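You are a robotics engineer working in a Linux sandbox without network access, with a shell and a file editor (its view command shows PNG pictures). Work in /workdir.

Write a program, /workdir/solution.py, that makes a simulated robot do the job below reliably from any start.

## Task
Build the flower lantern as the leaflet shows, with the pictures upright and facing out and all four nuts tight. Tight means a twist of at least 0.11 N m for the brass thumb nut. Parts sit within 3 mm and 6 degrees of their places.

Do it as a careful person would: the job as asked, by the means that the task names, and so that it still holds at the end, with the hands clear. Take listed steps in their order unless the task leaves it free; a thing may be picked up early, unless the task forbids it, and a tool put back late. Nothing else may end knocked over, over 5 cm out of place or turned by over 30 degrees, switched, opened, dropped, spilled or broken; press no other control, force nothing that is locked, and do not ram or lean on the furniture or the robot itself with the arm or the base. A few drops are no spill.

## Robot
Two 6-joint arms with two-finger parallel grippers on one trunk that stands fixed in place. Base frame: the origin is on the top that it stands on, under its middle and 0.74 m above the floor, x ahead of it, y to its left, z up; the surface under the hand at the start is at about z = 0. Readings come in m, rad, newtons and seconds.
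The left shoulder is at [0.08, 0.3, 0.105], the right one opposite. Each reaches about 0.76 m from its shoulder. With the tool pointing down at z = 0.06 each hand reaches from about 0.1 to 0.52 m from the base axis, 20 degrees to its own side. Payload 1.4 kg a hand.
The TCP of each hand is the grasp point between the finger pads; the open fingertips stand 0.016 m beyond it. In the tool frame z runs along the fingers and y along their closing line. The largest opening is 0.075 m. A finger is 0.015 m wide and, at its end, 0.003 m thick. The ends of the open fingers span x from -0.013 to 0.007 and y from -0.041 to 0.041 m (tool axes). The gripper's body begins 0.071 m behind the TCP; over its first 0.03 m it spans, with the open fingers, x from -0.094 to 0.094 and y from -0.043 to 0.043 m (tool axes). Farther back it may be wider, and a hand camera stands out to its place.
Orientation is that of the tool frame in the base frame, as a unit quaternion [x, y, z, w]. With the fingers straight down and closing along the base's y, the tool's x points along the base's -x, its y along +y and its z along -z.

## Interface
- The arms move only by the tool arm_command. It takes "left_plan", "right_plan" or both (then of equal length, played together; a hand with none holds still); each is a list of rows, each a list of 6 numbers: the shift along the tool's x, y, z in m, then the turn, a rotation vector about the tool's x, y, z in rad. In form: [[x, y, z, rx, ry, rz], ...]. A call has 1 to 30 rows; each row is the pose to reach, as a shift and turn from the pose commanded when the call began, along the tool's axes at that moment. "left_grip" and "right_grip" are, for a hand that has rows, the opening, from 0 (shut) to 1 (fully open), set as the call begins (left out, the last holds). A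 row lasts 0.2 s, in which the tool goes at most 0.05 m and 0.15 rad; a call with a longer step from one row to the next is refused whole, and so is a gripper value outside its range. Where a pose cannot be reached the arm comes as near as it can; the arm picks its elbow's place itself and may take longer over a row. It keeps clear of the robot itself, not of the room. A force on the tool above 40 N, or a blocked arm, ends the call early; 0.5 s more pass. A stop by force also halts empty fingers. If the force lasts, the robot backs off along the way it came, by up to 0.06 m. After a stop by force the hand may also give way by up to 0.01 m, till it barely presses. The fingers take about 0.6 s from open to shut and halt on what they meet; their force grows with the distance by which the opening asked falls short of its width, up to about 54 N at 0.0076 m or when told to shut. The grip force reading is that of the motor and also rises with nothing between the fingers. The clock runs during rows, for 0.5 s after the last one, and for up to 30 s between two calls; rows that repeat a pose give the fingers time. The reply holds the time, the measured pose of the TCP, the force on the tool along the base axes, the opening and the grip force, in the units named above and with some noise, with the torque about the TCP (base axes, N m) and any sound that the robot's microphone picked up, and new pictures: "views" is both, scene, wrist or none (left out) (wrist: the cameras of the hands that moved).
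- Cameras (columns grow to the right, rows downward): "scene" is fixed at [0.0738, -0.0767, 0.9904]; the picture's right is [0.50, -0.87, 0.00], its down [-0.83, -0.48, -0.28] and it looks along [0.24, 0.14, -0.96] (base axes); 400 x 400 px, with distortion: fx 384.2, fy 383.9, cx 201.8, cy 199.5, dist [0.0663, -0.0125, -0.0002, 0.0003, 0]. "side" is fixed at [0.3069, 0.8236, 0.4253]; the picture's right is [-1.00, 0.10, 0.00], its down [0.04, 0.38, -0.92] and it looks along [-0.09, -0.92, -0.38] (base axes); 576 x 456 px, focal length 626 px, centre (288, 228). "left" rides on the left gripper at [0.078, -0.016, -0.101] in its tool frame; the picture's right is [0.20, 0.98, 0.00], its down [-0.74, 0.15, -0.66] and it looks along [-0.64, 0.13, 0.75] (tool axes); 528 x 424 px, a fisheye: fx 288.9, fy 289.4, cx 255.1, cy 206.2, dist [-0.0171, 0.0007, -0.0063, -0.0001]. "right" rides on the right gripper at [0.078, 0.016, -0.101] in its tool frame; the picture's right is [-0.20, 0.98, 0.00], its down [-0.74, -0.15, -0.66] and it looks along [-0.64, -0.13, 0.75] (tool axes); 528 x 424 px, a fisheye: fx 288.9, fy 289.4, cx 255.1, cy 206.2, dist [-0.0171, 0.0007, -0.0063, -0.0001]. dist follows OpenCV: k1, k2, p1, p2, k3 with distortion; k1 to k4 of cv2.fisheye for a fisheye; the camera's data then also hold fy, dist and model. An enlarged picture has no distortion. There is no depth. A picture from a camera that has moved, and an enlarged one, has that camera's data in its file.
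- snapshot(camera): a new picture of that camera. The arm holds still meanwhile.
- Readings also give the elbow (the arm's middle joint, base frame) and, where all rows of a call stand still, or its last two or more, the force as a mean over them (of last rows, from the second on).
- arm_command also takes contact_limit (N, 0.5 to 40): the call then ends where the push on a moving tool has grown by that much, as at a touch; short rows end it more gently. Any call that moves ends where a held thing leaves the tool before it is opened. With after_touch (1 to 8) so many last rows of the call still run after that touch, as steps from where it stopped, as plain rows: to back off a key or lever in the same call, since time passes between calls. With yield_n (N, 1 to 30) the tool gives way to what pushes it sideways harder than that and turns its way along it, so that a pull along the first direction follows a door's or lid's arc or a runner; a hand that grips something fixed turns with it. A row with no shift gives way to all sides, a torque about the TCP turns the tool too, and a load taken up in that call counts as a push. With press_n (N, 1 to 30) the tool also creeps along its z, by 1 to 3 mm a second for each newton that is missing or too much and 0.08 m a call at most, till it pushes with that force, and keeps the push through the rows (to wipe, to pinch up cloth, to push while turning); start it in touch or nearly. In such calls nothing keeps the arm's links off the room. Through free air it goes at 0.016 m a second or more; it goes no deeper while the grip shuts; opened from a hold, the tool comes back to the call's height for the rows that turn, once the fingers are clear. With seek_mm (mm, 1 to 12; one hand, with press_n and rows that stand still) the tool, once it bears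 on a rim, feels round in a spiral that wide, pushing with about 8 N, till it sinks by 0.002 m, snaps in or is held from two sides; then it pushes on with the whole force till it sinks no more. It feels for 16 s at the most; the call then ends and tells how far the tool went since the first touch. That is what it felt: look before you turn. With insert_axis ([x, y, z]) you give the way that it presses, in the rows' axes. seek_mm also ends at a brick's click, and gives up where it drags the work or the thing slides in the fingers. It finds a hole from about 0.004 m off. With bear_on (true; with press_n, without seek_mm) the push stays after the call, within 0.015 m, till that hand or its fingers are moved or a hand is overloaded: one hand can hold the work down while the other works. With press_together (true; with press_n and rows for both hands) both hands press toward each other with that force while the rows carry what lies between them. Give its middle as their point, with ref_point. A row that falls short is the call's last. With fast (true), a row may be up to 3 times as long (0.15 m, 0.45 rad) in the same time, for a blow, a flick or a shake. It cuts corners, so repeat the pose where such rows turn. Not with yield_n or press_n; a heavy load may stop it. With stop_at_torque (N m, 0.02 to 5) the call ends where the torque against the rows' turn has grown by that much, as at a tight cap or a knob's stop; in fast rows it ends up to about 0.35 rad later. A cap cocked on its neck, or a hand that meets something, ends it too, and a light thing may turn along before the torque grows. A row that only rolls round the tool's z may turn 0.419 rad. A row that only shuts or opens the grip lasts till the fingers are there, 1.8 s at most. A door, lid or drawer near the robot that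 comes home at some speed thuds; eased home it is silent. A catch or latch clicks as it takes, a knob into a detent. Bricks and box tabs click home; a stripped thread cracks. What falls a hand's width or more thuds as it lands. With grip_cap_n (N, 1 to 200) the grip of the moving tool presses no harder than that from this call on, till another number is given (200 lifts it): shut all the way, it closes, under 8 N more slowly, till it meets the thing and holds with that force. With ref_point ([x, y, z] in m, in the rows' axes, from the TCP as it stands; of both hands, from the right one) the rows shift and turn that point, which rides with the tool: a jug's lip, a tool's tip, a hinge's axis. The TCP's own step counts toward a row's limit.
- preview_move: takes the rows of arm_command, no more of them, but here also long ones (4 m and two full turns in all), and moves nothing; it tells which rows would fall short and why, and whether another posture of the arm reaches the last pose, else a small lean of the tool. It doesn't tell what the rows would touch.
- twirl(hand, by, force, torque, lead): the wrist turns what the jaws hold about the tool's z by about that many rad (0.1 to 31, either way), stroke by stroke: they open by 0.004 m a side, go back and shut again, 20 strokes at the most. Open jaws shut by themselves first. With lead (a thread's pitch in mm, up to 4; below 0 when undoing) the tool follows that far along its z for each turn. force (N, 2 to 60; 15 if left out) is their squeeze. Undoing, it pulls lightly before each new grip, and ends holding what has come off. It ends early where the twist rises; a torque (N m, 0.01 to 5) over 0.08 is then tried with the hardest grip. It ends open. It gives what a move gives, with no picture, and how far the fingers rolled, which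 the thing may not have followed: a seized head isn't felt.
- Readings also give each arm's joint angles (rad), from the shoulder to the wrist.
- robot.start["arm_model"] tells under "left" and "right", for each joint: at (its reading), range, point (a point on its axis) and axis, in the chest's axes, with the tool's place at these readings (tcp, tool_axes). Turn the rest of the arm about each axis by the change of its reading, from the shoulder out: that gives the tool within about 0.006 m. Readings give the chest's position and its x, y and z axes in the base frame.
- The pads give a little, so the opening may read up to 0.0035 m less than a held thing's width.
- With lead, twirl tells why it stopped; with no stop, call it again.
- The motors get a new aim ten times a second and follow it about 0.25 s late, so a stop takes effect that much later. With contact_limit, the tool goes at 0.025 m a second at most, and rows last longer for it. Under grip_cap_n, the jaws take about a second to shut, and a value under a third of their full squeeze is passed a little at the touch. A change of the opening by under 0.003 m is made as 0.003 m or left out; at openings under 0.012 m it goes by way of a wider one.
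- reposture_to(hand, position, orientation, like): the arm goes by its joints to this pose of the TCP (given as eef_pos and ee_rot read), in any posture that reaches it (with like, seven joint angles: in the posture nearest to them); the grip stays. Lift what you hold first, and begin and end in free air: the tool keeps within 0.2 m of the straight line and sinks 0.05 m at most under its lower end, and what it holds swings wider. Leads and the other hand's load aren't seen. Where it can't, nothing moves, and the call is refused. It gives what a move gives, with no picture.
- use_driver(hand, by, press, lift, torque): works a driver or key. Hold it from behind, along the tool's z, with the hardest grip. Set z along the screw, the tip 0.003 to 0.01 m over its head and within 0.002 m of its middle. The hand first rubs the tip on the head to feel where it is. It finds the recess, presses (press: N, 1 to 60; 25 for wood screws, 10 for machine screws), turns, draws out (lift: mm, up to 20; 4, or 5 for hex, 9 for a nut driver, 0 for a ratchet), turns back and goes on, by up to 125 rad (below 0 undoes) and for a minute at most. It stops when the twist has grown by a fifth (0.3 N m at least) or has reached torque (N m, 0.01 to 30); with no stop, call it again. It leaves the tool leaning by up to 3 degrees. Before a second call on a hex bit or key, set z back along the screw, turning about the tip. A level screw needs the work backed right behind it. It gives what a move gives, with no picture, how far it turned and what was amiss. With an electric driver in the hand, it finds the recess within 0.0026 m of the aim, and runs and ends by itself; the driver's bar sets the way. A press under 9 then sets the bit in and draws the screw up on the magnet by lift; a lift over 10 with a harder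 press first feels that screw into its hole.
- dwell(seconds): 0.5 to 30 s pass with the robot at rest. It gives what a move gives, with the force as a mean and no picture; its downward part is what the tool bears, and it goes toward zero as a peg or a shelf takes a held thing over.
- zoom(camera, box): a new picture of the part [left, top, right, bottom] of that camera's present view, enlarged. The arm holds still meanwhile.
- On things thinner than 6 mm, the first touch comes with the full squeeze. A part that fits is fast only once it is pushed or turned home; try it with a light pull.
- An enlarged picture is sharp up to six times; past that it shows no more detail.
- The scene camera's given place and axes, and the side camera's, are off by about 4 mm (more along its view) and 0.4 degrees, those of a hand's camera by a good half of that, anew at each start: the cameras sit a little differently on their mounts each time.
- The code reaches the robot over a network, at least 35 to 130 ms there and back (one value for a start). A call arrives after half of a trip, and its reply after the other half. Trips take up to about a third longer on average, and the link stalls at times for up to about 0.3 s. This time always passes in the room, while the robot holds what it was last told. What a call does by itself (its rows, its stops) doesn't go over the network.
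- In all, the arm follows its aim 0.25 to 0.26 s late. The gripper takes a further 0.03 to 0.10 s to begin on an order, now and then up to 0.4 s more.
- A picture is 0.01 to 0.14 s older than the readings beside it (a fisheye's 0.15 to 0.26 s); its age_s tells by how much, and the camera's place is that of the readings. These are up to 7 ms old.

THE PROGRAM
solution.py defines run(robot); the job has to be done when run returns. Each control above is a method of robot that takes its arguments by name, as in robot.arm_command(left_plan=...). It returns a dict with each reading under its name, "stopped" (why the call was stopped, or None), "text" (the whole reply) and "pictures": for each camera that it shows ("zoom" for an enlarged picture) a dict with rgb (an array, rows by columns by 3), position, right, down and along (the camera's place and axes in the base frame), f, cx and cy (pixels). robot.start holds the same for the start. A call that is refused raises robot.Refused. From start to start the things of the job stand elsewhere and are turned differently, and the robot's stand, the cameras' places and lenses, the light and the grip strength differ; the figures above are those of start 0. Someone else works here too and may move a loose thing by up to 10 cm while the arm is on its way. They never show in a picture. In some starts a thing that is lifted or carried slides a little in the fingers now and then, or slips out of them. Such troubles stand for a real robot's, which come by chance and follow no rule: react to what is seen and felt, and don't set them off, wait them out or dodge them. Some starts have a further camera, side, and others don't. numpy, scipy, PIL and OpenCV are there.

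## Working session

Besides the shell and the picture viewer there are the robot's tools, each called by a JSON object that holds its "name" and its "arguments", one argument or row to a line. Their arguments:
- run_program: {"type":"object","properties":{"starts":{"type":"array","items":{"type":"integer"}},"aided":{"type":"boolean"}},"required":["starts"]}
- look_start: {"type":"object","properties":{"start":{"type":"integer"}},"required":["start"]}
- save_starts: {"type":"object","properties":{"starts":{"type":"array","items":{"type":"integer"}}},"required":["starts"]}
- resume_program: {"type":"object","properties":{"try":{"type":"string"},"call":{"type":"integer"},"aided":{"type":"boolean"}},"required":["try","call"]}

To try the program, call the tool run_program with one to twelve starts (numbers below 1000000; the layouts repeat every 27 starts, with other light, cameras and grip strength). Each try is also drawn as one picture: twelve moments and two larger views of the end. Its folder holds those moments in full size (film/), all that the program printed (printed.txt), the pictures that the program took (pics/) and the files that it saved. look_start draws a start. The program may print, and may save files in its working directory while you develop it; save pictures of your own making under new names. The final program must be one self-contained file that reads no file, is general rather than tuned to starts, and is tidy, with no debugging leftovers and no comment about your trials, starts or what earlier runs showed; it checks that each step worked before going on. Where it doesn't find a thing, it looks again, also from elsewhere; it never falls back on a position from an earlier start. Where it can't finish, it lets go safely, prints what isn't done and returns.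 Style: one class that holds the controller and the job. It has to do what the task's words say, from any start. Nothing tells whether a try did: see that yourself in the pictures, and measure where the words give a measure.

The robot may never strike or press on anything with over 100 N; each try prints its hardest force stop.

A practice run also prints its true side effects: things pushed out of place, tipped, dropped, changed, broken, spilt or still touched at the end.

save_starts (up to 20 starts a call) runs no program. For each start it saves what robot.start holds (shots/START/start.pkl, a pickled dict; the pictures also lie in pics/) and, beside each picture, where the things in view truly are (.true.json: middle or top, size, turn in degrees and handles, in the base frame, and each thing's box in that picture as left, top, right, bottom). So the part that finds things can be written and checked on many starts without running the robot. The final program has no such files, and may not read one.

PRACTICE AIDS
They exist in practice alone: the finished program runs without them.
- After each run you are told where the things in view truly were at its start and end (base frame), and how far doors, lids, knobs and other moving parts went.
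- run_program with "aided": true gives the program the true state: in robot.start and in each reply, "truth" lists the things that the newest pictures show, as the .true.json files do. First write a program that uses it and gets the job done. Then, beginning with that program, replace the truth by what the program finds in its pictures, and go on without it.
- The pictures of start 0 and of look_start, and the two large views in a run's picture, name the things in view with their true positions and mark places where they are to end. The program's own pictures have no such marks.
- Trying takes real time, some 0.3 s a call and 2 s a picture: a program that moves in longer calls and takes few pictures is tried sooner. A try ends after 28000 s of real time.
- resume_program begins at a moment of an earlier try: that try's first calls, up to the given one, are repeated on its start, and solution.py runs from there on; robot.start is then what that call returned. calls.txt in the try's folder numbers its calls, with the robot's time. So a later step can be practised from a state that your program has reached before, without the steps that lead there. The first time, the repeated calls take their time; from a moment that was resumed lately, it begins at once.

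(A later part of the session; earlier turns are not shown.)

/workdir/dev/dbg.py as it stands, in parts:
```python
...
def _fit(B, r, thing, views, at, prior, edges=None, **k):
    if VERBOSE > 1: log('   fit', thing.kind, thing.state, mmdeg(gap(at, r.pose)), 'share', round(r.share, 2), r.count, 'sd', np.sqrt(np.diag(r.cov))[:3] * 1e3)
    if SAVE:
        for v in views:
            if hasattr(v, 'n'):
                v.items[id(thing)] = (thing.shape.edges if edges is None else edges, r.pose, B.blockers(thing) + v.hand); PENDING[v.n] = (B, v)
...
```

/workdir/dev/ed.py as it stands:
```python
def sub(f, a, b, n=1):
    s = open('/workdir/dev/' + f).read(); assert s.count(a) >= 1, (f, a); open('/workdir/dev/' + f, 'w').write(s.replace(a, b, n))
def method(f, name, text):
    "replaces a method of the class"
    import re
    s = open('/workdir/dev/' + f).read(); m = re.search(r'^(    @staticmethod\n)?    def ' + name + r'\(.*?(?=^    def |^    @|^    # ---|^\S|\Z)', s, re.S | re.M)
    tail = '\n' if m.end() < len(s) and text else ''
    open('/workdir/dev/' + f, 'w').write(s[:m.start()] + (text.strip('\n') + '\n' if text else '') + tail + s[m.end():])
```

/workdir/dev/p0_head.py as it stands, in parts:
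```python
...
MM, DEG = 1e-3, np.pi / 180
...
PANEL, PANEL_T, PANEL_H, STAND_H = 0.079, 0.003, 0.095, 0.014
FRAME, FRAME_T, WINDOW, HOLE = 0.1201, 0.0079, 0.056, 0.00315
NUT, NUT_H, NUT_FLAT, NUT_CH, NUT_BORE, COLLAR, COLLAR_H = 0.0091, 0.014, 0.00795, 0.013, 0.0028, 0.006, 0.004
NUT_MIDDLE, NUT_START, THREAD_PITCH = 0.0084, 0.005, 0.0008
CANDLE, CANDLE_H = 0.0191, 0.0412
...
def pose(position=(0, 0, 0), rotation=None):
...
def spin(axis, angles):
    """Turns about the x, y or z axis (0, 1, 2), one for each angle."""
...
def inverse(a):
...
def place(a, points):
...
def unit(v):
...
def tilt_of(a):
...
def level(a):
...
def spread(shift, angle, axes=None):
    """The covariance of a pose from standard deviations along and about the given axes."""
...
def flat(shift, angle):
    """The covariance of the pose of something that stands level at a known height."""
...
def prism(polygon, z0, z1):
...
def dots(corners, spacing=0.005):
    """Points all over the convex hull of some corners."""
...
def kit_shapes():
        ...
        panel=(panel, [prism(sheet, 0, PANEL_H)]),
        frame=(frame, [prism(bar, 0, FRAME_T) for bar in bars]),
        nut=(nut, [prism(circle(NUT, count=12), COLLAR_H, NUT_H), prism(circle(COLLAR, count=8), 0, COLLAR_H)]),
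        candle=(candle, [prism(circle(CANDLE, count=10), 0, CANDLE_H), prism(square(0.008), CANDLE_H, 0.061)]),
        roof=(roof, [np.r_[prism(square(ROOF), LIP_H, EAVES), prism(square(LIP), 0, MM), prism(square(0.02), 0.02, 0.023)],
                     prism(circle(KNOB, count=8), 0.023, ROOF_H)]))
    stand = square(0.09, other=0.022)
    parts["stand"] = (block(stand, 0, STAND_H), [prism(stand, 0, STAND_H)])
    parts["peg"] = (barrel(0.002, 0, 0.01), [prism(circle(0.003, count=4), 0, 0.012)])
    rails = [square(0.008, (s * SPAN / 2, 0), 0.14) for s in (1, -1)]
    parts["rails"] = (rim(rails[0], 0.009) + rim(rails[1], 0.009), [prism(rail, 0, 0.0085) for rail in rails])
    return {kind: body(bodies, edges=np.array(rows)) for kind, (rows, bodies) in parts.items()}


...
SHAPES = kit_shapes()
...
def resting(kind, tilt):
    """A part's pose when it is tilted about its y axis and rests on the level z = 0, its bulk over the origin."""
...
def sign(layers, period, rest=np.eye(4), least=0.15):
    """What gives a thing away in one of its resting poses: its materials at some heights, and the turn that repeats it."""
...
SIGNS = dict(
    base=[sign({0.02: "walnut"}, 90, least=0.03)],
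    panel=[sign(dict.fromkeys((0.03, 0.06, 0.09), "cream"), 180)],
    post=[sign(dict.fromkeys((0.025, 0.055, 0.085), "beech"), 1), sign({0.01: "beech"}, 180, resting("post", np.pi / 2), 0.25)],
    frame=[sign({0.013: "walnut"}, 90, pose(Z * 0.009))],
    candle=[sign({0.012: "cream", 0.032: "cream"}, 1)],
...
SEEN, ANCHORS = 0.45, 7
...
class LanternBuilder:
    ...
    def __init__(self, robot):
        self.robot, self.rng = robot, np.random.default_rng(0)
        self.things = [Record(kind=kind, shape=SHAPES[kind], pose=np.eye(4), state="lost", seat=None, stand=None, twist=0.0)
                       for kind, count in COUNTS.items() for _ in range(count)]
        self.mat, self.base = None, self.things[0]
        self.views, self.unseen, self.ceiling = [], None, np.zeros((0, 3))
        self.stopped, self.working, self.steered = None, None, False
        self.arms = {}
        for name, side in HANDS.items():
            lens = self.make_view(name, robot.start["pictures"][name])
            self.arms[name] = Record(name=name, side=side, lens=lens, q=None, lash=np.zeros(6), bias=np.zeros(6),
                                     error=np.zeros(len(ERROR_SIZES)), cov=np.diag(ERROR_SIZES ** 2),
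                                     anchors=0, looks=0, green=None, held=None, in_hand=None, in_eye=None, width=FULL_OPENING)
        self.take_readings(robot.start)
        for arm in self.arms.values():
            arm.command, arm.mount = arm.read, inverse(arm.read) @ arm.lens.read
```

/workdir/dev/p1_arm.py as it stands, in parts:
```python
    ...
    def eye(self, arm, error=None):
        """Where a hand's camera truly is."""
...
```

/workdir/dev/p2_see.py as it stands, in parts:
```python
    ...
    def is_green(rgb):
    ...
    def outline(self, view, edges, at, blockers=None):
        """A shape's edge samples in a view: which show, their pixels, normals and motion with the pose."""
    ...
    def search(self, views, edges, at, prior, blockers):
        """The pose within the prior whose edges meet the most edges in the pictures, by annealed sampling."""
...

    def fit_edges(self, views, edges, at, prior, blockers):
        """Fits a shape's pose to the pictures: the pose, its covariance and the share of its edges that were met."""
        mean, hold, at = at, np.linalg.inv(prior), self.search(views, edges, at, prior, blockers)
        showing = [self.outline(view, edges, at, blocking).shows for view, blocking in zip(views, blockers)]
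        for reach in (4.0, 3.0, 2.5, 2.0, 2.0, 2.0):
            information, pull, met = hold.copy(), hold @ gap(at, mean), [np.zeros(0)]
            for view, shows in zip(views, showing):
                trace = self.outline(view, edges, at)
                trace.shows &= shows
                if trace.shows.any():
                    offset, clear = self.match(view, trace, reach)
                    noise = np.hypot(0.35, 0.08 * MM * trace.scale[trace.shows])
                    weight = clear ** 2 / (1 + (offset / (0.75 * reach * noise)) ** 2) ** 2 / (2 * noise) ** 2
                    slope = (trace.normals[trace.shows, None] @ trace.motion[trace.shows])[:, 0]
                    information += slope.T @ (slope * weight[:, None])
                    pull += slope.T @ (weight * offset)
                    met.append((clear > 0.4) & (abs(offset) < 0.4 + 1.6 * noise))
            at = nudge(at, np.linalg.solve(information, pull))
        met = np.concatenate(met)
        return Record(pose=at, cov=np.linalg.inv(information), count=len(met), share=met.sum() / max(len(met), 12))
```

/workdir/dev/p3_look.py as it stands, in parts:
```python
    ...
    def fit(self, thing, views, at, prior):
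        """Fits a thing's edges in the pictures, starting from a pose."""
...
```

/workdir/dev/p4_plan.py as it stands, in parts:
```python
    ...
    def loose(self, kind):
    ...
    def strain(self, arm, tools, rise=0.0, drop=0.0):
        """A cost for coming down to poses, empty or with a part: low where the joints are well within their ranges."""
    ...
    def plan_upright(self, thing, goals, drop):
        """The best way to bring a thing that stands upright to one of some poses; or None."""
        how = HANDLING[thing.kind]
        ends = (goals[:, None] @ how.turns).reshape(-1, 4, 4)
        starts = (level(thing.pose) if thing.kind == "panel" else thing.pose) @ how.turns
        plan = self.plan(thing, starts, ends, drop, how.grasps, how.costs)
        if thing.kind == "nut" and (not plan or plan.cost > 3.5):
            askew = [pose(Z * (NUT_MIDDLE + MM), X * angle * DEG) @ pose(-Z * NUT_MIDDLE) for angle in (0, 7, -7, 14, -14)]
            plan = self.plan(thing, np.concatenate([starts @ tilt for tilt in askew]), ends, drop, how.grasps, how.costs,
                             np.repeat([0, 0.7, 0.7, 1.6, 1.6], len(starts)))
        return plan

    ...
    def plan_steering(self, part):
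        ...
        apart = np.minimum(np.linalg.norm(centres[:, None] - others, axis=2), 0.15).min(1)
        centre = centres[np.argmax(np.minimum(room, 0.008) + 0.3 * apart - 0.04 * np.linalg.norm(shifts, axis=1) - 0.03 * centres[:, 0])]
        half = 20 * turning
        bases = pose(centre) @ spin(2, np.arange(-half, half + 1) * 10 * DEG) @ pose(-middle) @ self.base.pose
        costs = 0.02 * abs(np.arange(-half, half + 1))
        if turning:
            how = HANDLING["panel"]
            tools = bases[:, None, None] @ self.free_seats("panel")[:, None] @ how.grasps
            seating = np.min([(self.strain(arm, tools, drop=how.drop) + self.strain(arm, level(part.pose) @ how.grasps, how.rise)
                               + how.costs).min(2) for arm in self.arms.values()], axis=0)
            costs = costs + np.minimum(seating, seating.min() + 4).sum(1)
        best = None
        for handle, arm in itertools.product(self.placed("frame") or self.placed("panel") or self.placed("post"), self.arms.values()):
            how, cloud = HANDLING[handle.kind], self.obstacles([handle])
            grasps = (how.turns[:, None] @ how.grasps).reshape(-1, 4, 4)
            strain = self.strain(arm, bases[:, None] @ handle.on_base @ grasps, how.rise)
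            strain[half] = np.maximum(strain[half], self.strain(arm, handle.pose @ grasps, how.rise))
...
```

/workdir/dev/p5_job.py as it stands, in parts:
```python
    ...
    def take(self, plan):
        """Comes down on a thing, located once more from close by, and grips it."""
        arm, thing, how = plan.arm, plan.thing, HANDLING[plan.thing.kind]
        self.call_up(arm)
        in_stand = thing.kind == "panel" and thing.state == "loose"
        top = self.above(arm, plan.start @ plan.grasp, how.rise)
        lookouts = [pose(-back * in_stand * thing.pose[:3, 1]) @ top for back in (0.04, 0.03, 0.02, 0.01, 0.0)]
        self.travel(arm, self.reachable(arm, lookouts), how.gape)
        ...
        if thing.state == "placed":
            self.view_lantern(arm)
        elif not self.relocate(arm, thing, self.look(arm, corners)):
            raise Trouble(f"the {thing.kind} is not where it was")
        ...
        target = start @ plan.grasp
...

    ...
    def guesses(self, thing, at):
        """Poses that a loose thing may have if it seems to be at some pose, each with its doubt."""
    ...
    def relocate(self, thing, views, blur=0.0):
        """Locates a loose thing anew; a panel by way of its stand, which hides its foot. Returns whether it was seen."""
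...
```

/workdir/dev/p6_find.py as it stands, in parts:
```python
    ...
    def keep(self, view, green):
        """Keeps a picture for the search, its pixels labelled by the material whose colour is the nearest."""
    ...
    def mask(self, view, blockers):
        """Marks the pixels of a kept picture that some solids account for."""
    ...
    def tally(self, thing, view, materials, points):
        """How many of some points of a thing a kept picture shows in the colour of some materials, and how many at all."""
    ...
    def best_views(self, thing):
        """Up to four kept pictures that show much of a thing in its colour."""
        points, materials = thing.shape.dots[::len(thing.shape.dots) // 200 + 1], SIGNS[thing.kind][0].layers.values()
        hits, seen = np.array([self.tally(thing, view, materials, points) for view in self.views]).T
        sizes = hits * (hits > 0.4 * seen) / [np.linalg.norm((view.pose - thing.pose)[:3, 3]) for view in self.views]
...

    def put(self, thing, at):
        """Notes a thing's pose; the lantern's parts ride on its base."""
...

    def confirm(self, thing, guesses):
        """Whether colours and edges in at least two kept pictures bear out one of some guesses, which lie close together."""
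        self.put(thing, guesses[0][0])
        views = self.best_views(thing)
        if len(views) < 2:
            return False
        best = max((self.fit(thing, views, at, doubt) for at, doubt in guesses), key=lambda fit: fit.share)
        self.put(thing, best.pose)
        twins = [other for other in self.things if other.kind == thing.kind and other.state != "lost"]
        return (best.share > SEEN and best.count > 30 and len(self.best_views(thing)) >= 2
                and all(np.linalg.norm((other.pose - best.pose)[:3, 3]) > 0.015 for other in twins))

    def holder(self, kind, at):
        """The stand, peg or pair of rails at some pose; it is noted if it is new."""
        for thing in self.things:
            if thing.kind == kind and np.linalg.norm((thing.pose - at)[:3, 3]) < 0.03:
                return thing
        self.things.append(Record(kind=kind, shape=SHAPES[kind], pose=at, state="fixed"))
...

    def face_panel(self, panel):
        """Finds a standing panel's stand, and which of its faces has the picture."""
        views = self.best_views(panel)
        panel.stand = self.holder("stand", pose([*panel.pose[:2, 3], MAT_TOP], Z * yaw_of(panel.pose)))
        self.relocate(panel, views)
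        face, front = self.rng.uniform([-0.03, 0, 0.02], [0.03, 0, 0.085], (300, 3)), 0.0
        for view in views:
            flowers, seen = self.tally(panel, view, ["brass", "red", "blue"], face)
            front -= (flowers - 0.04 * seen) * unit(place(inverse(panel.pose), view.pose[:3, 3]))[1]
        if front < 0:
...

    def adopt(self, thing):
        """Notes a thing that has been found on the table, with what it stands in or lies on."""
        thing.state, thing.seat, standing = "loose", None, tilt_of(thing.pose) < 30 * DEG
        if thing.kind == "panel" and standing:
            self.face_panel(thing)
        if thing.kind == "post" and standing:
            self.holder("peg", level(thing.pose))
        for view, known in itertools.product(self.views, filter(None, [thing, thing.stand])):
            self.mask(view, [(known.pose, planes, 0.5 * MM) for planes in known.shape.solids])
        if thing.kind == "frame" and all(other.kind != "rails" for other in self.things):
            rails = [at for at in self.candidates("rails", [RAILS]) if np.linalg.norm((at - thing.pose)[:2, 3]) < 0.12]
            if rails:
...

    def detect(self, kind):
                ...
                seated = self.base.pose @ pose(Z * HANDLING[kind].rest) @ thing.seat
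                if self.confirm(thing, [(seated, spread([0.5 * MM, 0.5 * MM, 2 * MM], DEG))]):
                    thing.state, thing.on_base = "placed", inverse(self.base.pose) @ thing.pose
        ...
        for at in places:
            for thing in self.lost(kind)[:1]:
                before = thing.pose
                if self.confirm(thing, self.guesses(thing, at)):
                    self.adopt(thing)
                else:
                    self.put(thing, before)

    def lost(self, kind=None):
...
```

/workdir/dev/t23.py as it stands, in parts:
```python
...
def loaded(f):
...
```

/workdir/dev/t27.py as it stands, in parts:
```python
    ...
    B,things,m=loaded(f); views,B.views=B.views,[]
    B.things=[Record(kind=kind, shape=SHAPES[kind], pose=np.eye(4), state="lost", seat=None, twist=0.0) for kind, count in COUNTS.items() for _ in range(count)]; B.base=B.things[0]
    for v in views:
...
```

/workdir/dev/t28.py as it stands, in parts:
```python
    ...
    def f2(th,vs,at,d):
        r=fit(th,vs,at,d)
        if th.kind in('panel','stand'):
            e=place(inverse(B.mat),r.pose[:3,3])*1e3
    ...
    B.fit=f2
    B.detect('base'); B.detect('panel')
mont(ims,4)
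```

```bash
cd /workdir/dev; python3 - <<'E'
from ed import *
sub('p2_see.py','''    def fit_edges(self, views, edges, at, prior, blockers):
        """Fits a shape's pose to the pictures: the pose, its covariance and the share of its edges that were met."""
        mean, hold, at = at, np.linalg.inv(prior), self.search(views, edges, at, prior, blockers)
        showing = [self.outline(view, edges, at, blocking).shows for view, blocking in zip(views, blockers)]
''','''    def fit(self, thing, views, mean, prior):
        """Fits a thing's edges in the pictures, within a prior round a pose: its pose and the share of edges that were met."""
        def blockers(at):
            return [others + [(at, planes, -0.8 * MM) for planes in thing.shape.solids] + view.hand for view in views]

        edges, others, hold = thing.shape.edges, self.blockers(thing), np.linalg.inv(prior)
        at = self.search(views, edges, mean, prior, blockers(mean))
        showing = [self.outline(view, edges, at, blocking).shows for view, blocking in zip(views, blockers(at))]
''')
sub('p2_see.py','return Record(pose=at, cov=np.linalg.inv(information), count=len(met), share=met.sum() / max(len(met), 12))','return Record(pose=at, count=len(met), share=met.sum() / max(len(met), 12))')
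method('p3_look.py','fit','')
sub('p0_head.py','''    panel=[sign(dict.fromkeys((0.03, 0.06, 0.09), "cream"), 180)],
''','')
sub('p0_head.py','''    frame=[sign(''','''    panel=[sign(dict.fromkeys((0.03, 0.06, 0.09), "cream"), 180)],
    frame=[sign(''')
sub('dbg.py',", r.count, 'sd', np.sqrt(np.diag(r.cov))[:3] * 1e3)",", r.count)")
E
grep -n "\.cov" p5_job.py p6_find.py; python3 t25.py 7 0 7 ;python3 t25.py 7 0 30
```

```text
start55 13.6 bas0.5/-0 can1.8 pos0.1/0 pos0.1/0 pos0.1/0 pos0.1/0 pan0.5/-0t3(3) pan0.3/0t3(3) pan0.6/-0t3(3) pan0.5/-0t3(3) fra0.1/-0 nut0.4 nut0.7 nut1.3 LOST nut roo4.9/-0 sta0.8/0 sta0.8/0 sta0.7/0 sta0.7/-0 rai6.3/0
start59 13.2 bas0.0/-0 can0.1 pos0.1/0 pos0.1/-0 pos0.1/0 pos0.1/-0 pan0.6/0t3(3) pan3.3/-0t1(3) pan0.6/0t3(3) LOST panel fra0.2/-0 nut0.1 nut0.0 nut0.3 nut0.7 roo0.2/0 sta0.6/0 sta3.7/-0 sta0.7/0 rai2.8/0
start63 11.0 bas0.7/-0 can0.6 pos0.2/0 pos0.1/-0 pos0.5/2 pos0.2/1 pan0.8/0t3(3) pan0.7/0t3(3) pan0.5/0t3(3) pan0.6/-0t3(3) fra0.2/-0 nut0.8 nut0.7 nut0.7 nut1.1 roo6.1/-3t3(0) sta1.0/0 sta0.9/-0 sta1.0/-0 sta0.8/-0 rai8.5/0
start67 11.9 bas0.1/0 can0.5 pos0.1/0 pos0.1/0 pos0.1/-1 pos0.2/-0 pan0.3/0t3(3) pan0.3/-0t3(3) pan0.5/-0t3(3) pan0.5/-0t3(3) fra0.1/-0 nut0.1 nut0.1 nut0.8 nut0.6 roo2.3/-1t7(0) sta0.7/0 sta0.2/-1 sta0.8/-0 sta0.6/-0 rai2.8/0
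start70 13.3 bas0.7/-0 can0.6 pos0.2/-1 pos0.1/-1 pos0.4/-1 pos0.1/-0 pan0.6/-0t3(3) pan0.6/-0t3(3) pan0.6/-0t3(3) pan0.7/-0t3(3) fra0.5/-0 nut0.8 nut0.8 nut0.7 nut0.7 roo3.0/-1t9(0) sta1.0/-0 sta0.6/-0 sta0.6/-0 sta1.3/-0 rai2.8/0
start76 10.9 bas0.1/-0 can0.5 pos0.1/0 pos0.3/1 pos0.2/0 pos0.1/0 pan0.4/0t3(3) pan0.6/-0t3(3) pan0.4/0t3(3) pan0.3/0t3(3) fra0.3/-0 nut0.2 nut0.8 nut1.0 LOST nut roo3.3/-1t3(0) sta0.7/0 sta0.7/0 sta0.7/-0 sta0.8/-0 rai6.3/0
start79 9.8 bas0.0/-1 can0.2 pos0.2/1 pos0.1/-1 pos0.1/0 pos0.5/3 pan0.9/0t3(3) pan0.5/0t3(3) pan9.9/-0t3(3) pan0.9/0t3(3) fra0.2/-0 nut0.1 nut0.7 nut0.2 LOST nut roo2.2/-1t8(0) sta0.9/0 sta0.8/-0 sta10.7/-0 sta1.2/-0 rai2.8/0
start55 15.0 bas0.5/-0 can0.6 pos0.1/-0 pos0.2/-0 pos0.3/1 pos0.1/0 pan0.4/-0t3(3) pan0.4/0t3(3) pan0.5/-0t3(3) pan0.5/-0t3(3) fra0.2/-0 nut0.1 nut0.1 nut0.3 nut0.4 roo0.5/-1t2(0) sta1.0/-0 sta0.8/0 sta0.7/-0 sta0.6/-0 rai6.3/0
start59 14.3 bas0.1/-0 can0.1 pos0.1/0 pos0.1/0 pos0.0/-0 pos0.1/-0 pan0.5/0t3(3) pan0.7/0t3(3) pan0.4/0t3(3) pan0.6/0t3(3) fra0.1/-0 nut0.1 nut0.1 nut0.2 nut0.6 roo0.0/0 sta0.9/0 sta1.3/0 sta0.4/-0 sta0.6/0 rai2.8/0
start63 14.4 bas0.7/-0 can0.2 pos0.2/-0 pos0.1/0 pos0.1/0 pos0.1/-0 pan0.5/0t3(3) pan0.7/0t3(3) pan0.6/0t3(3) pan0.6/-0t3(3) fra0.1/-0 nut0.1 nut0.4 nut0.0 nut0.1 roo2.7/1t9(0) sta1.1/-0 sta0.9/-0 sta0.9/0 sta0.7/0 rai6.3/0
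start67 12.0 bas0.1/0 can0.5 pos0.1/0 pos0.2/0 pos0.2/1 pos0.1/-1 pan0.6/0t3(3) pan0.5/-0t3(3) pan0.5/0t3(3) pan0.5/0t3(3) fra0.1/-0 nut0.2 nut0.1 nut0.2 nut0.6 roo1.5/-1t8(0) sta0.8/-0 sta0.8/0 sta0.6/0 sta0.6/0 rai2.8/0
start70 12.1 bas0.7/-0 can0.7 pos0.2/-0 pos0.2/-0 pos0.4/-0 pos0.1/1 pan0.7/-0t3(3) pan1.8/-0t2(3) pan0.6/-0t3(3) LOST panel fra0.5/-0 nut0.8 nut0.7 nut0.7 nut0.7 roo0.9/-1t10(0) sta0.5/-0 sta2.7/-1 sta0.6/-0 rai2.8/0
start76 14.5 bas0.0/-0 can0.6 pos0.1/0 pos0.3/1 pos0.1/0 pos0.2/0 pan0.5/0t3(3) pan0.4/-0t3(3) pan0.6/0t3(3) pan0.6/-0t3(3) fra0.2/-0 nut0.0 nut0.1 nut0.1 nut0.8t90(90) roo0.1/-0 sta0.8/-0 sta0.6/-0 sta0.6/0 sta0.8/-0 rai6.3/6
start79 14.5 bas0.0/-0 can0.1 pos0.1/-0 pos0.2/1 pos0.1/0 pos0.1/0 pan0.5/0t3(3) pan0.6/0t3(3) pan0.7/0t3(3) pan0.6/0t3(3) fra0.1/-0 nut0.0 nut0.1 nut0.1 nut0.1 roo2.2/-1t7(0) sta1.0/-0 sta0.8/0 sta1.0/-0 sta0.8/0 rai2.8/0
```

```bash
cd /workdir/dev; sed -i "s/for s,n in (.*):/for s,n in ((70,30),(59,7),(79,7)):/; s/B.detect('base'); B.detect('panel')/B.detect('base'); B.detect('post'); print([(place(inverse(B.mat),a[:3,3])[:2]*1e3).round().tolist()+[round(yaw_of(a)\/DEG)] for a in B.candidates('panel',SIGNS['panel'])]); B.detect('panel')/; s/if th.kind in('panel','stand'):/if th.kind=='stand' or th.kind=='panel' and th.state=='lost':/" t28.py; python3 t28.py
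```

```text
[[-34.0, 230.0, 79], [-98.0, 222.0, 85], [30.0, 222.0, 85], [94.0, 222.0, 91], [82.0, 186.0, 19], [58.0, 186.0, 1], [-2.0, 206.0, 25]]
70 panel [-34. 230.] > [-30.5 225.2] 4 0.43 714 2.5
70 panel [-34. 230.] > [-27.3 225.4] 4 0.41 714 0.3
70 panel [-98. 222.] > [-96.2 225. ] 4 0.72 746 3.2
70 panel [-98. 222.] > [-96.1 225.1] 4 0.72 753 3.2
70 stand [-96.1 225.1] > [-96.  224.7] 4 0.75 312 0.0
70 panel [ 30. 222.] > [ 34.2 225. ] 4 0.67 682 1.7
70 panel [ 30. 222.] > [ 35.  225.1] 4 0.6 683 0.8
70 stand [ 34.2 225. ] > [ 31.9 224.4] 4 0.4 288 0.0
70 panel [ 94. 222.] > [ 92.4 224.5] 3 0.63 454 5.3
70 panel [ 94. 222.] > [101.4 224.6] 3 0.64 456 0.4
70 stand [101.4 224.6] > [ 95.8 224.4] 3 0.71 142 0.0
70 panel [ 58. 186.] > [ 61.  184.8] 4 0.28 501 0.9
70 panel [ 58. 186.] > [ 61.3 181.9] 4 0.26 562 2.0
70 panel [ -2. 206.] > [  3.6 205.1] 4 0.39 564 1.4
70 panel [ -2. 206.] > [  6.  201.3] 4 0.28 537 1.5
[[-98.0, 222.0, 90], [30.0, 222.0, 90], [66.0, 190.0, 0], [-34.0, 222.0, 90], [2.0, 190.0, 0], [70.0, 222.0, 90], [-66.0, 190.0, 0], [62.0, 254.0, 6], [110.0, 258.0, 6], [98.0, 22.0, 174], [-66.0, 258.0, 0], [66.0, 50.0, 162]]
59 panel [-98. 222.] > [-97.8 225.2] 3 0.8 437 4.1
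59 panel [-98. 222.] > [-88.3 225.3] 3 0.76 437 1.6
59 stand [-97.8 225.2] > [-96.  224.8] 3 0.9 193 0.0
59 panel [ 30. 222.] > [ 29.8 225.2] 4 0.62 545 4.4
59 panel [ 30. 222.] > [ 36.2 225.2] 4 0.63 547 0.4
59 stand [ 36.2 225.2] > [ 31.7 224.6] 4 0.39 241 0.0
59 panel [ 66. 190.] > [ 74.9 185.7] 4 0.37 442 0.1
59 panel [ 66. 190.] > [ 74.7 185.5] 4 0.36 463 0.5
59 panel [-34. 222.] > [-31.3 225.2] 3 0.88 409 2.5
59 panel [-34. 222.] > [-28.2 225.2] 3 0.8 413 0.7
59 stand [-31.3 225.2] > [-32.1 225.5] 3 0.53 104 0.0
59 panel [  2. 190.] > [ -1.2 189.4] 3 0.38 332 2.2
59 panel [  2. 190.] > [ -1.  186.4] 3 0.39 341 0.3
59 panel [ 70. 222.] > [ 85.8 222.6] 4 0.43 367 7.7
59 panel [ 70. 222.] > [ 71.3 224.7] 4 0.27 324 2.3
59 panel [ 62. 254.] > [ 65.  252.1] 3 0.22 371 4.4
59 panel [ 62. 254.] > [ 65.  252.9] 3 0.24 369 3.1
[[30.0, 222.0, 90], [-98.0, 222.0, 90], [94.0, 226.0, 78], [-30.0, 226.0, 90], [70.0, 226.0, 90], [62.0, 258.0, 0]]
79 panel [ 30. 222.] > [ 27.1 224.9] 3 0.61 483 6.0
79 panel [ 30. 222.] > [ 36.4 225.2] 3 0.6 483 0.2
79 stand [ 27.1 224.9] > [ 31.7 225.4] 3 0.57 208 0.0
79 panel [-98. 222.] > [-98.8 225.1] 2 0.78 290 4.8
79 panel [-98. 222.] > [-89.4 225. ] 2 0.71 290 1.0
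79 stand [-98.8 225.1] > [-96.1 224.4] 2 0.77 136 0.0
79 panel [ 94. 226.] > [ 97.2 225.4] 3 0.39 327 2.3
79 panel [ 94. 226.] > [103.7 224.5] 3 0.33 359 2.9
79 panel [-30. 226.] > [-30.8 225.2] 3 0.78 448 2.3
79 panel [-30. 226.] > [-28.2 225.2] 3 0.72 440 0.8
79 stand [-30.8 225.2] > [-21.2 227.8] 3 0.67 124 0.0
79 panel [ 70. 226.] > [ 94.3 225.2] 3 0.6 321 3.7
79 panel [ 70. 226.] > [ 68.9 223.1] 3 0.21 346 3.5
79 stand [ 94.3 225.2] > [ 95.6 224.3] 3 0.56 64 0.0
```

```bash
cd /workdir/dev; python3 - <<'E'
from ed import *
sub('p0_head.py','''    parts["peg"] =''','''    for name, lean in RACKS.items():
        rows, tilt = np.array([row for row in panel if row[2] > STAND_H + MM]), spin(0, lean)[:3, :3].T
        rows[:, :12] = rows[:, :12] @ np.kron(np.eye(4), tilt)
        parts[name] = (parts["stand"][0] + list(rows), parts["stand"][1] + [prism(sheet, 0, PANEL_H) @ tilt])
    parts["peg"] =''')
sub('p0_head.py','''FRAME, FRAME_T, WINDOW''','''RACKS = {"panel leaning back in its stand": -3 * DEG, "panel leaning forward in its stand": 3 * DEG}
FRAME, FRAME_T, WINDOW''')
sub('p0_head.py','seat=None, stand=None, twist','seat=None, twist')
method('p5_job.py','guesses','''    def guesses(self, kind, at):
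        """The shapes and poses that a loose thing may have if it seems to be at some pose, each with its doubt."""
        if kind == "panel":
            return [(SHAPES[rack], at, flat(0.005, 4 * DEG)) for rack in RACKS]
        if kind == "base":
            poses = [(at, flat(0.006, 5 * DEG))]
        elif kind == "frame":
            poses = [(at, spread([0.004, 0.004, 0.003], np.array([2.5, 2.5, 4]) * DEG))]
        elif kind == "roof":
            poses = [(at, flat(0.004, 4 * DEG))] + [(at @ spin(2, yaw * DEG), spread([0.004, 0.004, 0.002], np.array([6, 6, 10]) * DEG))
                                                    for yaw in (0, 30, -30)]
        elif kind == "post":
            poses = [(at @ spin(2, yaw * DEG), flat(0.003, 10 * DEG)) for yaw in ((0, 30, -30) if at[2, 2] > 0.7 else (0,))]
        else:
            middle = place(at, Z * (NUT_MIDDLE if kind == "nut" else CANDLE_H / 2))
            floor = pose([*middle[:2], self.floor(middle)])
            poses = [(floor @ resting(kind, tilt), flat(0.004, 0.1 * DEG)) for tilt in ((0, np.pi) if kind == "nut" else (0,))]
            poses += [(floor @ spin(2, yaw * DEG) @ resting(kind, np.pi / 2), flat(0.004, 15 * DEG)) for yaw in range(0, 360, 45)]
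        return [(SHAPES[kind], at, doubt) for at, doubt in poses]
''')
method('p5_job.py','relocate','''    def relocate(self, thing, views, guesses, blur=0.0):
        """Takes the best fit from some guesses for a thing's pose. Returns whether it was seen."""
        fits = [(self.fit(thing, views, at, doubt + blur), thing.shape) for thing.shape, at, doubt in guesses]
        best, thing.shape = max(fits, key=lambda entry: entry[0].share)
        self.put(thing, best.pose)
        return best.share >= SEEN and best.count > 30
''')
method('p6_find.py','confirm','''    def confirm(self, thing, guesses):
        """Whether colours and edges in at least two kept pictures bear out one of some guesses, which lie close together."""
        before = thing.pose
        self.put(thing, guesses[0][1])
        views = self.best_views(thing)
        if len(views) > 1 and self.relocate(thing, views, guesses) and len(self.best_views(thing)) > 1 and all(
                np.linalg.norm((other.pose - thing.pose)[:3, 3]) > 0.015 for other in self.loose(thing.kind)):
            return True
        self.put(thing, before)
        return False
''')
method('p6_find.py','face_panel','''    def face_panel(self, panel):
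        """Turns a panel's pose round if its picture is on the other face."""
        views, face, front = self.best_views(panel), self.rng.uniform([-0.03, 0, 0.02], [0.03, 0, 0.085], (300, 3)), 0.0
        for view in views:
            flowers, seen = self.tally(panel, view, ["brass", "red", "blue"], face)
            front -= (flowers - 0.04 * seen) * unit(place(inverse(panel.pose), view.pose[:3, 3]))[1]
        if front < 0:
            self.relocate(panel, views, self.guesses("panel", panel.pose @ spin(2, np.pi)))
''')
sub('p6_find.py','''        thing.state, thing.seat, standing = "loose", None, tilt_of(thing.pose) < 30 * DEG
        if thing.kind == "panel" and standing:
            self.face_panel(thing)
        if thing.kind == "post" and standing:
            self.holder("peg", level(thing.pose))
        for view, known in itertools.product(self.views, filter(None, [thing, thing.stand])):
            self.mask(view, [(known.pose, planes, 0.5 * MM) for planes in known.shape.solids])
''','''        thing.state, thing.seat = "loose", None
        for view in self.views:
            self.mask(view, [(thing.pose, planes, 0.5 * MM) for planes in thing.shape.solids])
        if thing.kind == "panel":
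            self.face_panel(thing)
        if thing.kind == "post" and tilt_of(thing.pose) < 30 * DEG:
            self.holder("peg", thing.pose)
''')
method('p6_find.py','holder','''    def holder(self, kind, at):
        """Notes a stand, a peg or the rails, unless they are known."""
        if all(thing.kind != kind or np.linalg.norm((thing.pose - at)[:3, 3]) > 0.03 for thing in self.things):
            self.things.append(Record(kind=kind, shape=SHAPES[kind], pose=at, state="fixed"))
''')
sub('p6_find.py','''                if self.confirm(thing, [(seated, spread(''','''                if self.confirm(thing, [(SHAPES[kind], seated, spread(''')
sub('p6_find.py','''            for thing in self.lost(kind)[:1]:
                before = thing.pose
                if self.confirm(thing, self.guesses(thing, at)):
                    self.adopt(thing)
                else:
                    self.put(thing, before)
''','''            if self.lost(kind) and self.confirm(self.lost(kind)[0], self.guesses(kind, at)):
                self.adopt(self.lost(kind)[0])
''')
sub('p6_find.py','''        points, materials = thing.shape.dots[::len(thing.shape.dots) // 200 + 1], SIGNS[thing.kind][0].layers.values()
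        hits, seen = np.array([self.tally(thing, view, materials, points) for''','''        points, materials = SHAPES[thing.kind].dots, SIGNS[thing.kind][0].layers.values()
        hits, seen = np.array([self.tally(thing, view, materials, points[::len(points) // 200 + 1]) for''')
sub('p4_plan.py','''        starts = (level(thing.pose) if thing.kind == "panel" else thing.pose) @ how.turns
''','''        starts = thing.pose @ how.turns
''')
sub('p4_plan.py','self.strain(arm, level(part.pose) @ how.grasps','self.strain(arm, part.pose @ how.grasps')
sub('t25.py','seat=None, stand=None, twist','seat=None, twist')
E
python3 t25.py 7 0 7 ;python3 t25.py 7 0 30; python3 t25.py 7 7 14
```

```text
start55 11.7 bas0.5/-0 can1.8 pos0.1/0 pos0.1/0 pos0.1/0 pos0.1/0 pan0.6/0t0(3) pan0.6/0t0(3) pan0.5/-0t0(3) pan0.5/-0t0(3) fra0.1/-0 nut0.4 nut0.6 nut1.6 LOST nut roo5.1/-0 rai6.3/0
start59 13.6 bas0.0/-0 can0.1 pos0.1/0 pos0.1/-0 pos0.1/0 pos0.1/-0 pan0.6/0t0(3) pan0.7/0t0(3) pan0.6/0t0(3) pan0.8/-0t0(3) fra0.2/-0 nut0.1 nut0.0 nut0.3 nut0.7 roo0.2/0 rai2.8/0
start63 12.1 bas0.7/-0 can0.5 pos0.2/0 pos0.1/-0 pos0.5/2 pos0.2/1 pan0.9/0t0(3) pan0.8/0t0(3) pan0.8/-0t0(3) pan0.7/-0t0(3) fra0.2/-0 nut0.9 nut0.7 nut0.6 nut1.7 roo6.2/-4t3(0) rai8.5/0
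start67 14.6 bas0.1/0 can0.5 pos0.1/0 pos0.1/0 pos0.1/-1 pos0.2/-0 pan0.6/-0t0(3) pan0.6/-0t0(3) pan0.5/-0t0(3) pan0.6/-0t0(3) fra0.1/-0 nut0.1 nut0.1 nut0.8 nut0.6 roo2.2/-1t7(0) rai2.8/0
start70 11.2 bas0.7/-0 can0.6 pos0.2/-1 pos0.1/-1 pos0.4/-1 pos0.1/-0 pan0.5/-0t0(3) pan0.3/-0t0(3) pan0.5/-0t0(3) pan0.6/-0t0(3) fra0.5/-0 nut0.8 nut0.8 nut0.7 nut0.7 roo2.5/-1t10(0) rai2.8/0
start76 11.6 bas0.1/-0 can0.5 pos0.1/0 pos0.3/1 pos0.2/0 pos0.1/0 pan0.5/0t0(3) pan0.5/-0t0(3) pan0.5/0t0(3) pan0.5/0t0(3) fra0.3/-0 nut0.2 nut0.8 nut1.2 LOST nut roo5.0/2t4(0) rai6.3/0
start79 10.1 bas0.0/-1 can0.2 pos0.2/1 pos0.1/-1 pos0.1/0 pos0.5/3 pan0.9/0t0(3) pan0.6/0t0(3) pan1.1/0t0(3) pan0.6/0t0(3) fra0.2/-0 nut0.1 nut0.8 nut0.2 LOST nut roo2.4/-1t7(0) rai2.8/0
start55 14.9 bas0.5/-0 can0.6 pos0.1/-0 pos0.2/-0 pos0.3/1 pos0.1/0 pan0.6/-0t0(3) pan0.5/0t0(3) pan0.5/-0t0(3) pan0.5/-0t0(3) fra0.2/-0 nut0.1 nut0.1 nut0.2 nut0.4 roo0.5/-1t2(0) rai6.3/0
start59 17.1 bas0.1/-0 can0.1 pos0.1/0 pos0.1/0 pos0.0/-0 pos0.1/-0 pan0.7/0t0(3) pan0.6/0t0(3) pan0.6/0t0(3) pan0.6/0t0(3) fra0.1/-0 nut0.1 nut0.1 nut0.2 nut0.6 roo0.1/0 rai2.8/0
start63 20.0 bas0.7/-0 can0.2 pos0.2/-0 pos0.1/0 pos0.1/0 pos0.1/-0 pan0.7/0t0(3) pan0.7/0t0(3) pan0.6/0t0(3) pan0.7/0t0(3) fra0.1/-0 nut0.1 nut0.4 nut0.0 nut0.1 roo2.6/1t9(0) rai6.3/0
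start67 15.2 bas0.1/0 can0.5 pos0.1/0 pos0.2/0 pos0.2/1 pos0.1/-1 pan0.7/-0t0(3) pan0.6/-0t0(3) pan0.5/0t0(3) pan0.5/0t0(3) fra0.1/-0 nut0.2 nut0.1 nut0.2 nut0.6 roo1.7/-1t8(0) rai2.8/0
start70 16.7 bas0.7/-0 can0.7 pos0.2/-0 pos0.2/-0 pos0.4/-0 pos0.1/1 pan0.5/-1t0(3) pan0.4/-0t0(3) pan0.6/-0t0(3) pan0.3/-0t0(3) fra0.5/-0 nut0.7 nut0.7 nut0.8 nut0.7 roo2.4/-1t10(0) rai2.8/0
start76 20.0 bas0.0/-0 can0.6 pos0.1/0 pos0.3/1 pos0.1/0 pos0.2/0 pan0.6/0t0(3) pan0.6/-0t0(3) pan0.6/0t0(3) pan0.5/-0t0(3) fra0.2/-0 nut0.0 nut0.1 nut0.1 nut0.7t90(90) roo0.2/-0 rai6.3/6
start79 17.5 bas0.0/-0 can0.1 pos0.1/-0 pos0.2/1 pos0.1/0 pos0.1/0 pan0.9/-0t0(3) pan0.6/0t0(3) pan0.8/0t0(3) pan0.6/0t0(3) fra0.1/-0 nut0.0 nut0.1 nut0.1 nut0.1 roo2.2/-1t7(0) rai2.8/0
start55 12.3 bas0.7/-0 can0.6 pos0.1/0 pos0.1/-0 pos0.1/0 LOST post pan0.6/0t0(3) pan0.8/-0t0(3) pan0.8/0t0(3) pan0.7/0t0(3) fra0.2/-0 nut0.1 nut0.3 nut0.1 nut0.4 roo1.1/-0t1(0) rai2.8/0
start59 9.1 bas0.0/-0 can0.5 pos0.4/0 pos0.1/-1 LOST post LOST post pan1.3/-180t0(3) pan1.6/0t0(3) pan0.5/0t0(3) LOST panel fra0.2/-0 nut0.3 nut0.2 nut0.3 nut0.5 roo0.3/0 rai2.8/0
start63 10.6 bas0.7/-0 can0.4 pos0.1/-0 pos0.1/-0 pos0.1/0 pos0.1/-0 pan0.7/0t0(3) pan0.6/0t0(3) pan0.6/0t0(3) LOST panel fra0.1/-0 nut0.0 nut0.1 nut0.1 nut0.3 roo2.8/0t8(0) rai2.8/0
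start67 4.2 LOST base LOST candle pos0.4/1 LOST post LOST post LOST post pan0.7/0t0(3) pan0.5/0t0(3) pan0.5/0t0(3) pan0.6/-0t0(3) fra0.3/-0 nut0.1 LOST nut LOST nut LOST nut roo0.4/-0t7(0) rai2.8/0
start70 4.6 LOST base LOST candle pos0.4/-0 pos35.1/3 LOST post LOST post pan0.3/-0t0(3) pan0.4/-1t0(3) pan0.5/-1t0(3) LOST panel fra0.4/-0 nut0.9 LOST nut LOST nut LOST nut roo1.3/-1t9(0) rai2.8/0
start76 8.6 bas0.2/-0 can0.3 pos0.1/1 pos0.3/2 pos0.1/0 pos0.2/3 pan0.3/-1t0(3) pan2.0/0t0(3) pan6.8/1t0(3) LOST panel fra0.2/-0 nut0.1 nut0.2 nut0.2 nut3.5t90(90) roo0.4/-0 rai2.8/0
start79 8.3 bas0.1/-0 can0.4 pos0.1/-0 pos0.1/0 pos0.1/-0 pos11.3/-1 pan0.7/0t0(3) pan0.7/0t0(3) pan0.6/-180t0(3) LOST panel fra0.1/0 nut0.1 nut0.4 nut0.0 nut0.2 roo2.2/-1t8(0) rai2.8/0
```

```bash
cd /workdir/dev; cat > t29.py <<'E'
from t25 import *
for f in sorted(glob.glob('/workdir/runs/026_start*/state*.pkl')):
    B,things,m=loaded(f); views,B.views=B.views,[]; B.things=things; B.base=next(t for t in things if t.kind=='base')
    for v in views:
        g=v.rgb[B.is_green(v.rgb)]; ref=np.median(g,0) if len(g)>5000 else ref
        B.keep(v,ref)
    face=B.rng.uniform([-0.03, 0, 0.02], [0.03, 0, 0.085], (300, 3))
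    for p in B.loose('panel')[:4:3]:
        o=[]
        for v in B.views:
            fl,se=B.tally(p,v,["brass","red","blue"],face); c=-unit(v.pose[:3,3]-place(p.pose,Z*.05))@p.pose[:3,1]
            if se>30: o.append((round(c,2),int(se),round(fl/se,2)))
        print(f[-19:-12],' '.join(f'{a}:{b}:{c}' for a,b,c in sorted(o)))
E
python3 t29.py
```

```text
start55 -0.05:300:0.0 -0.04:300:0.0 0.08:300:0.0 0.14:300:0.0 0.21:300:0.029999999329447746 0.29:210:0.1599999964237213 0.31:300:0.20999999344348907 0.4:300:0.2199999988079071 0.58:300:0.17000000178813934
start55 0.47:300:0.1899999976158142 0.56:300:0.2199999988079071 0.63:291:0.20999999344348907 0.66:151:0.2800000011920929 0.7:245:0.20999999344348907 0.74:224:0.25 0.79:114:0.10999999940395355 0.82:156:0.14000000059604645
start59 -0.07:300:0.0 0.01:300:0.0 0.04:76:0.0 0.16:226:0.0 0.54:300:0.23000000417232513 0.62:181:0.23000000417232513 0.63:300:0.20999999344348907
start59 0.28:160:0.0 0.34:171:0.0 0.36:247:0.0 0.45:223:0.0 0.45:268:0.1599999964237213 0.46:257:0.11999999731779099 0.59:116:0.07999999821186066 0.6:207:0.23000000417232513 0.81:63:0.17000000178813934 0.87:121:0.2199999988079071 0.88:124:0.18000000715255737
start63 -0.06:300:0.0 -0.05:300:0.0 -0.02:298:0.0 0.14:300:0.0 0.42:300:0.1899999976158142 0.43:300:0.18000000715255737 0.47:300:0.18000000715255737 0.65:300:0.18000000715255737
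start63 0.48:300:0.1599999964237213 0.52:298:0.17000000178813934 0.54:47:0.029999999329447746 0.55:300:0.18000000715255737 0.66:273:0.20000000298023224 0.82:158:0.15000000596046448 0.83:153:0.15000000596046448 0.87:74:0.11999999731779099
start67 -0.06:300:0.0 0.2:300:0.029999999329447746 0.24:300:0.11999999731779099 0.46:105:0.14000000059604645 0.68:300:0.20000000298023224 0.82:300:0.1599999964237213
start67 0.49:246:0.07999999821186066 0.59:111:0.14000000059604645 0.72:249:0.20999999344348907 0.75:175:0.23000000417232513 0.75:205:0.1899999976158142 0.9:78:0.10999999940395355
start70 -0.12:300:0.0 0.41:300:0.20999999344348907 0.5:300:0.18000000715255737 0.52:173:0.1899999976158142 0.62:300:0.23000000417232513 0.66:300:0.2199999988079071
start70 0.48:300:0.18000000715255737 0.78:197:0.20000000298023224 0.8:60:0.14000000059604645 0.88:95:0.20000000298023224
start76 -0.19:300:0.0 0.07:300:0.0 0.1:157:0.0 0.31:300:0.1599999964237213 0.4:300:0.14000000059604645 0.46:300:0.17000000178813934 0.53:297:0.2199999988079071 0.56:300:0.14000000059604645
start76 0.36:300:0.11999999731779099 0.68:263:0.09000000357627869 0.72:146:0.27000001072883606 0.74:223:0.17000000178813934 0.78:33:0.0 0.79:186:0.11999999731779099 0.81:80:0.12999999523162842 0.81:144:0.17000000178813934 0.88:118:0.15000000596046448
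start79 -0.07:240:0.0 -0.06:272:0.0 0.01:300:0.0 0.14:300:0.0 0.2:295:0.0 0.31:254:0.0 0.38:300:0.019999999552965164 0.41:300:0.07999999821186066 0.59:300:0.12999999523162842
start79 0.34:300:0.03999999910593033 0.53:67:0.0 0.53:149:0.05000000074505806 0.6:238:0.11999999731779099 0.62:224:0.05999999865889549 0.65:300:0.11999999731779099 0.69:252:0.15000000596046448 0.87:139:0.05999999865889549
```

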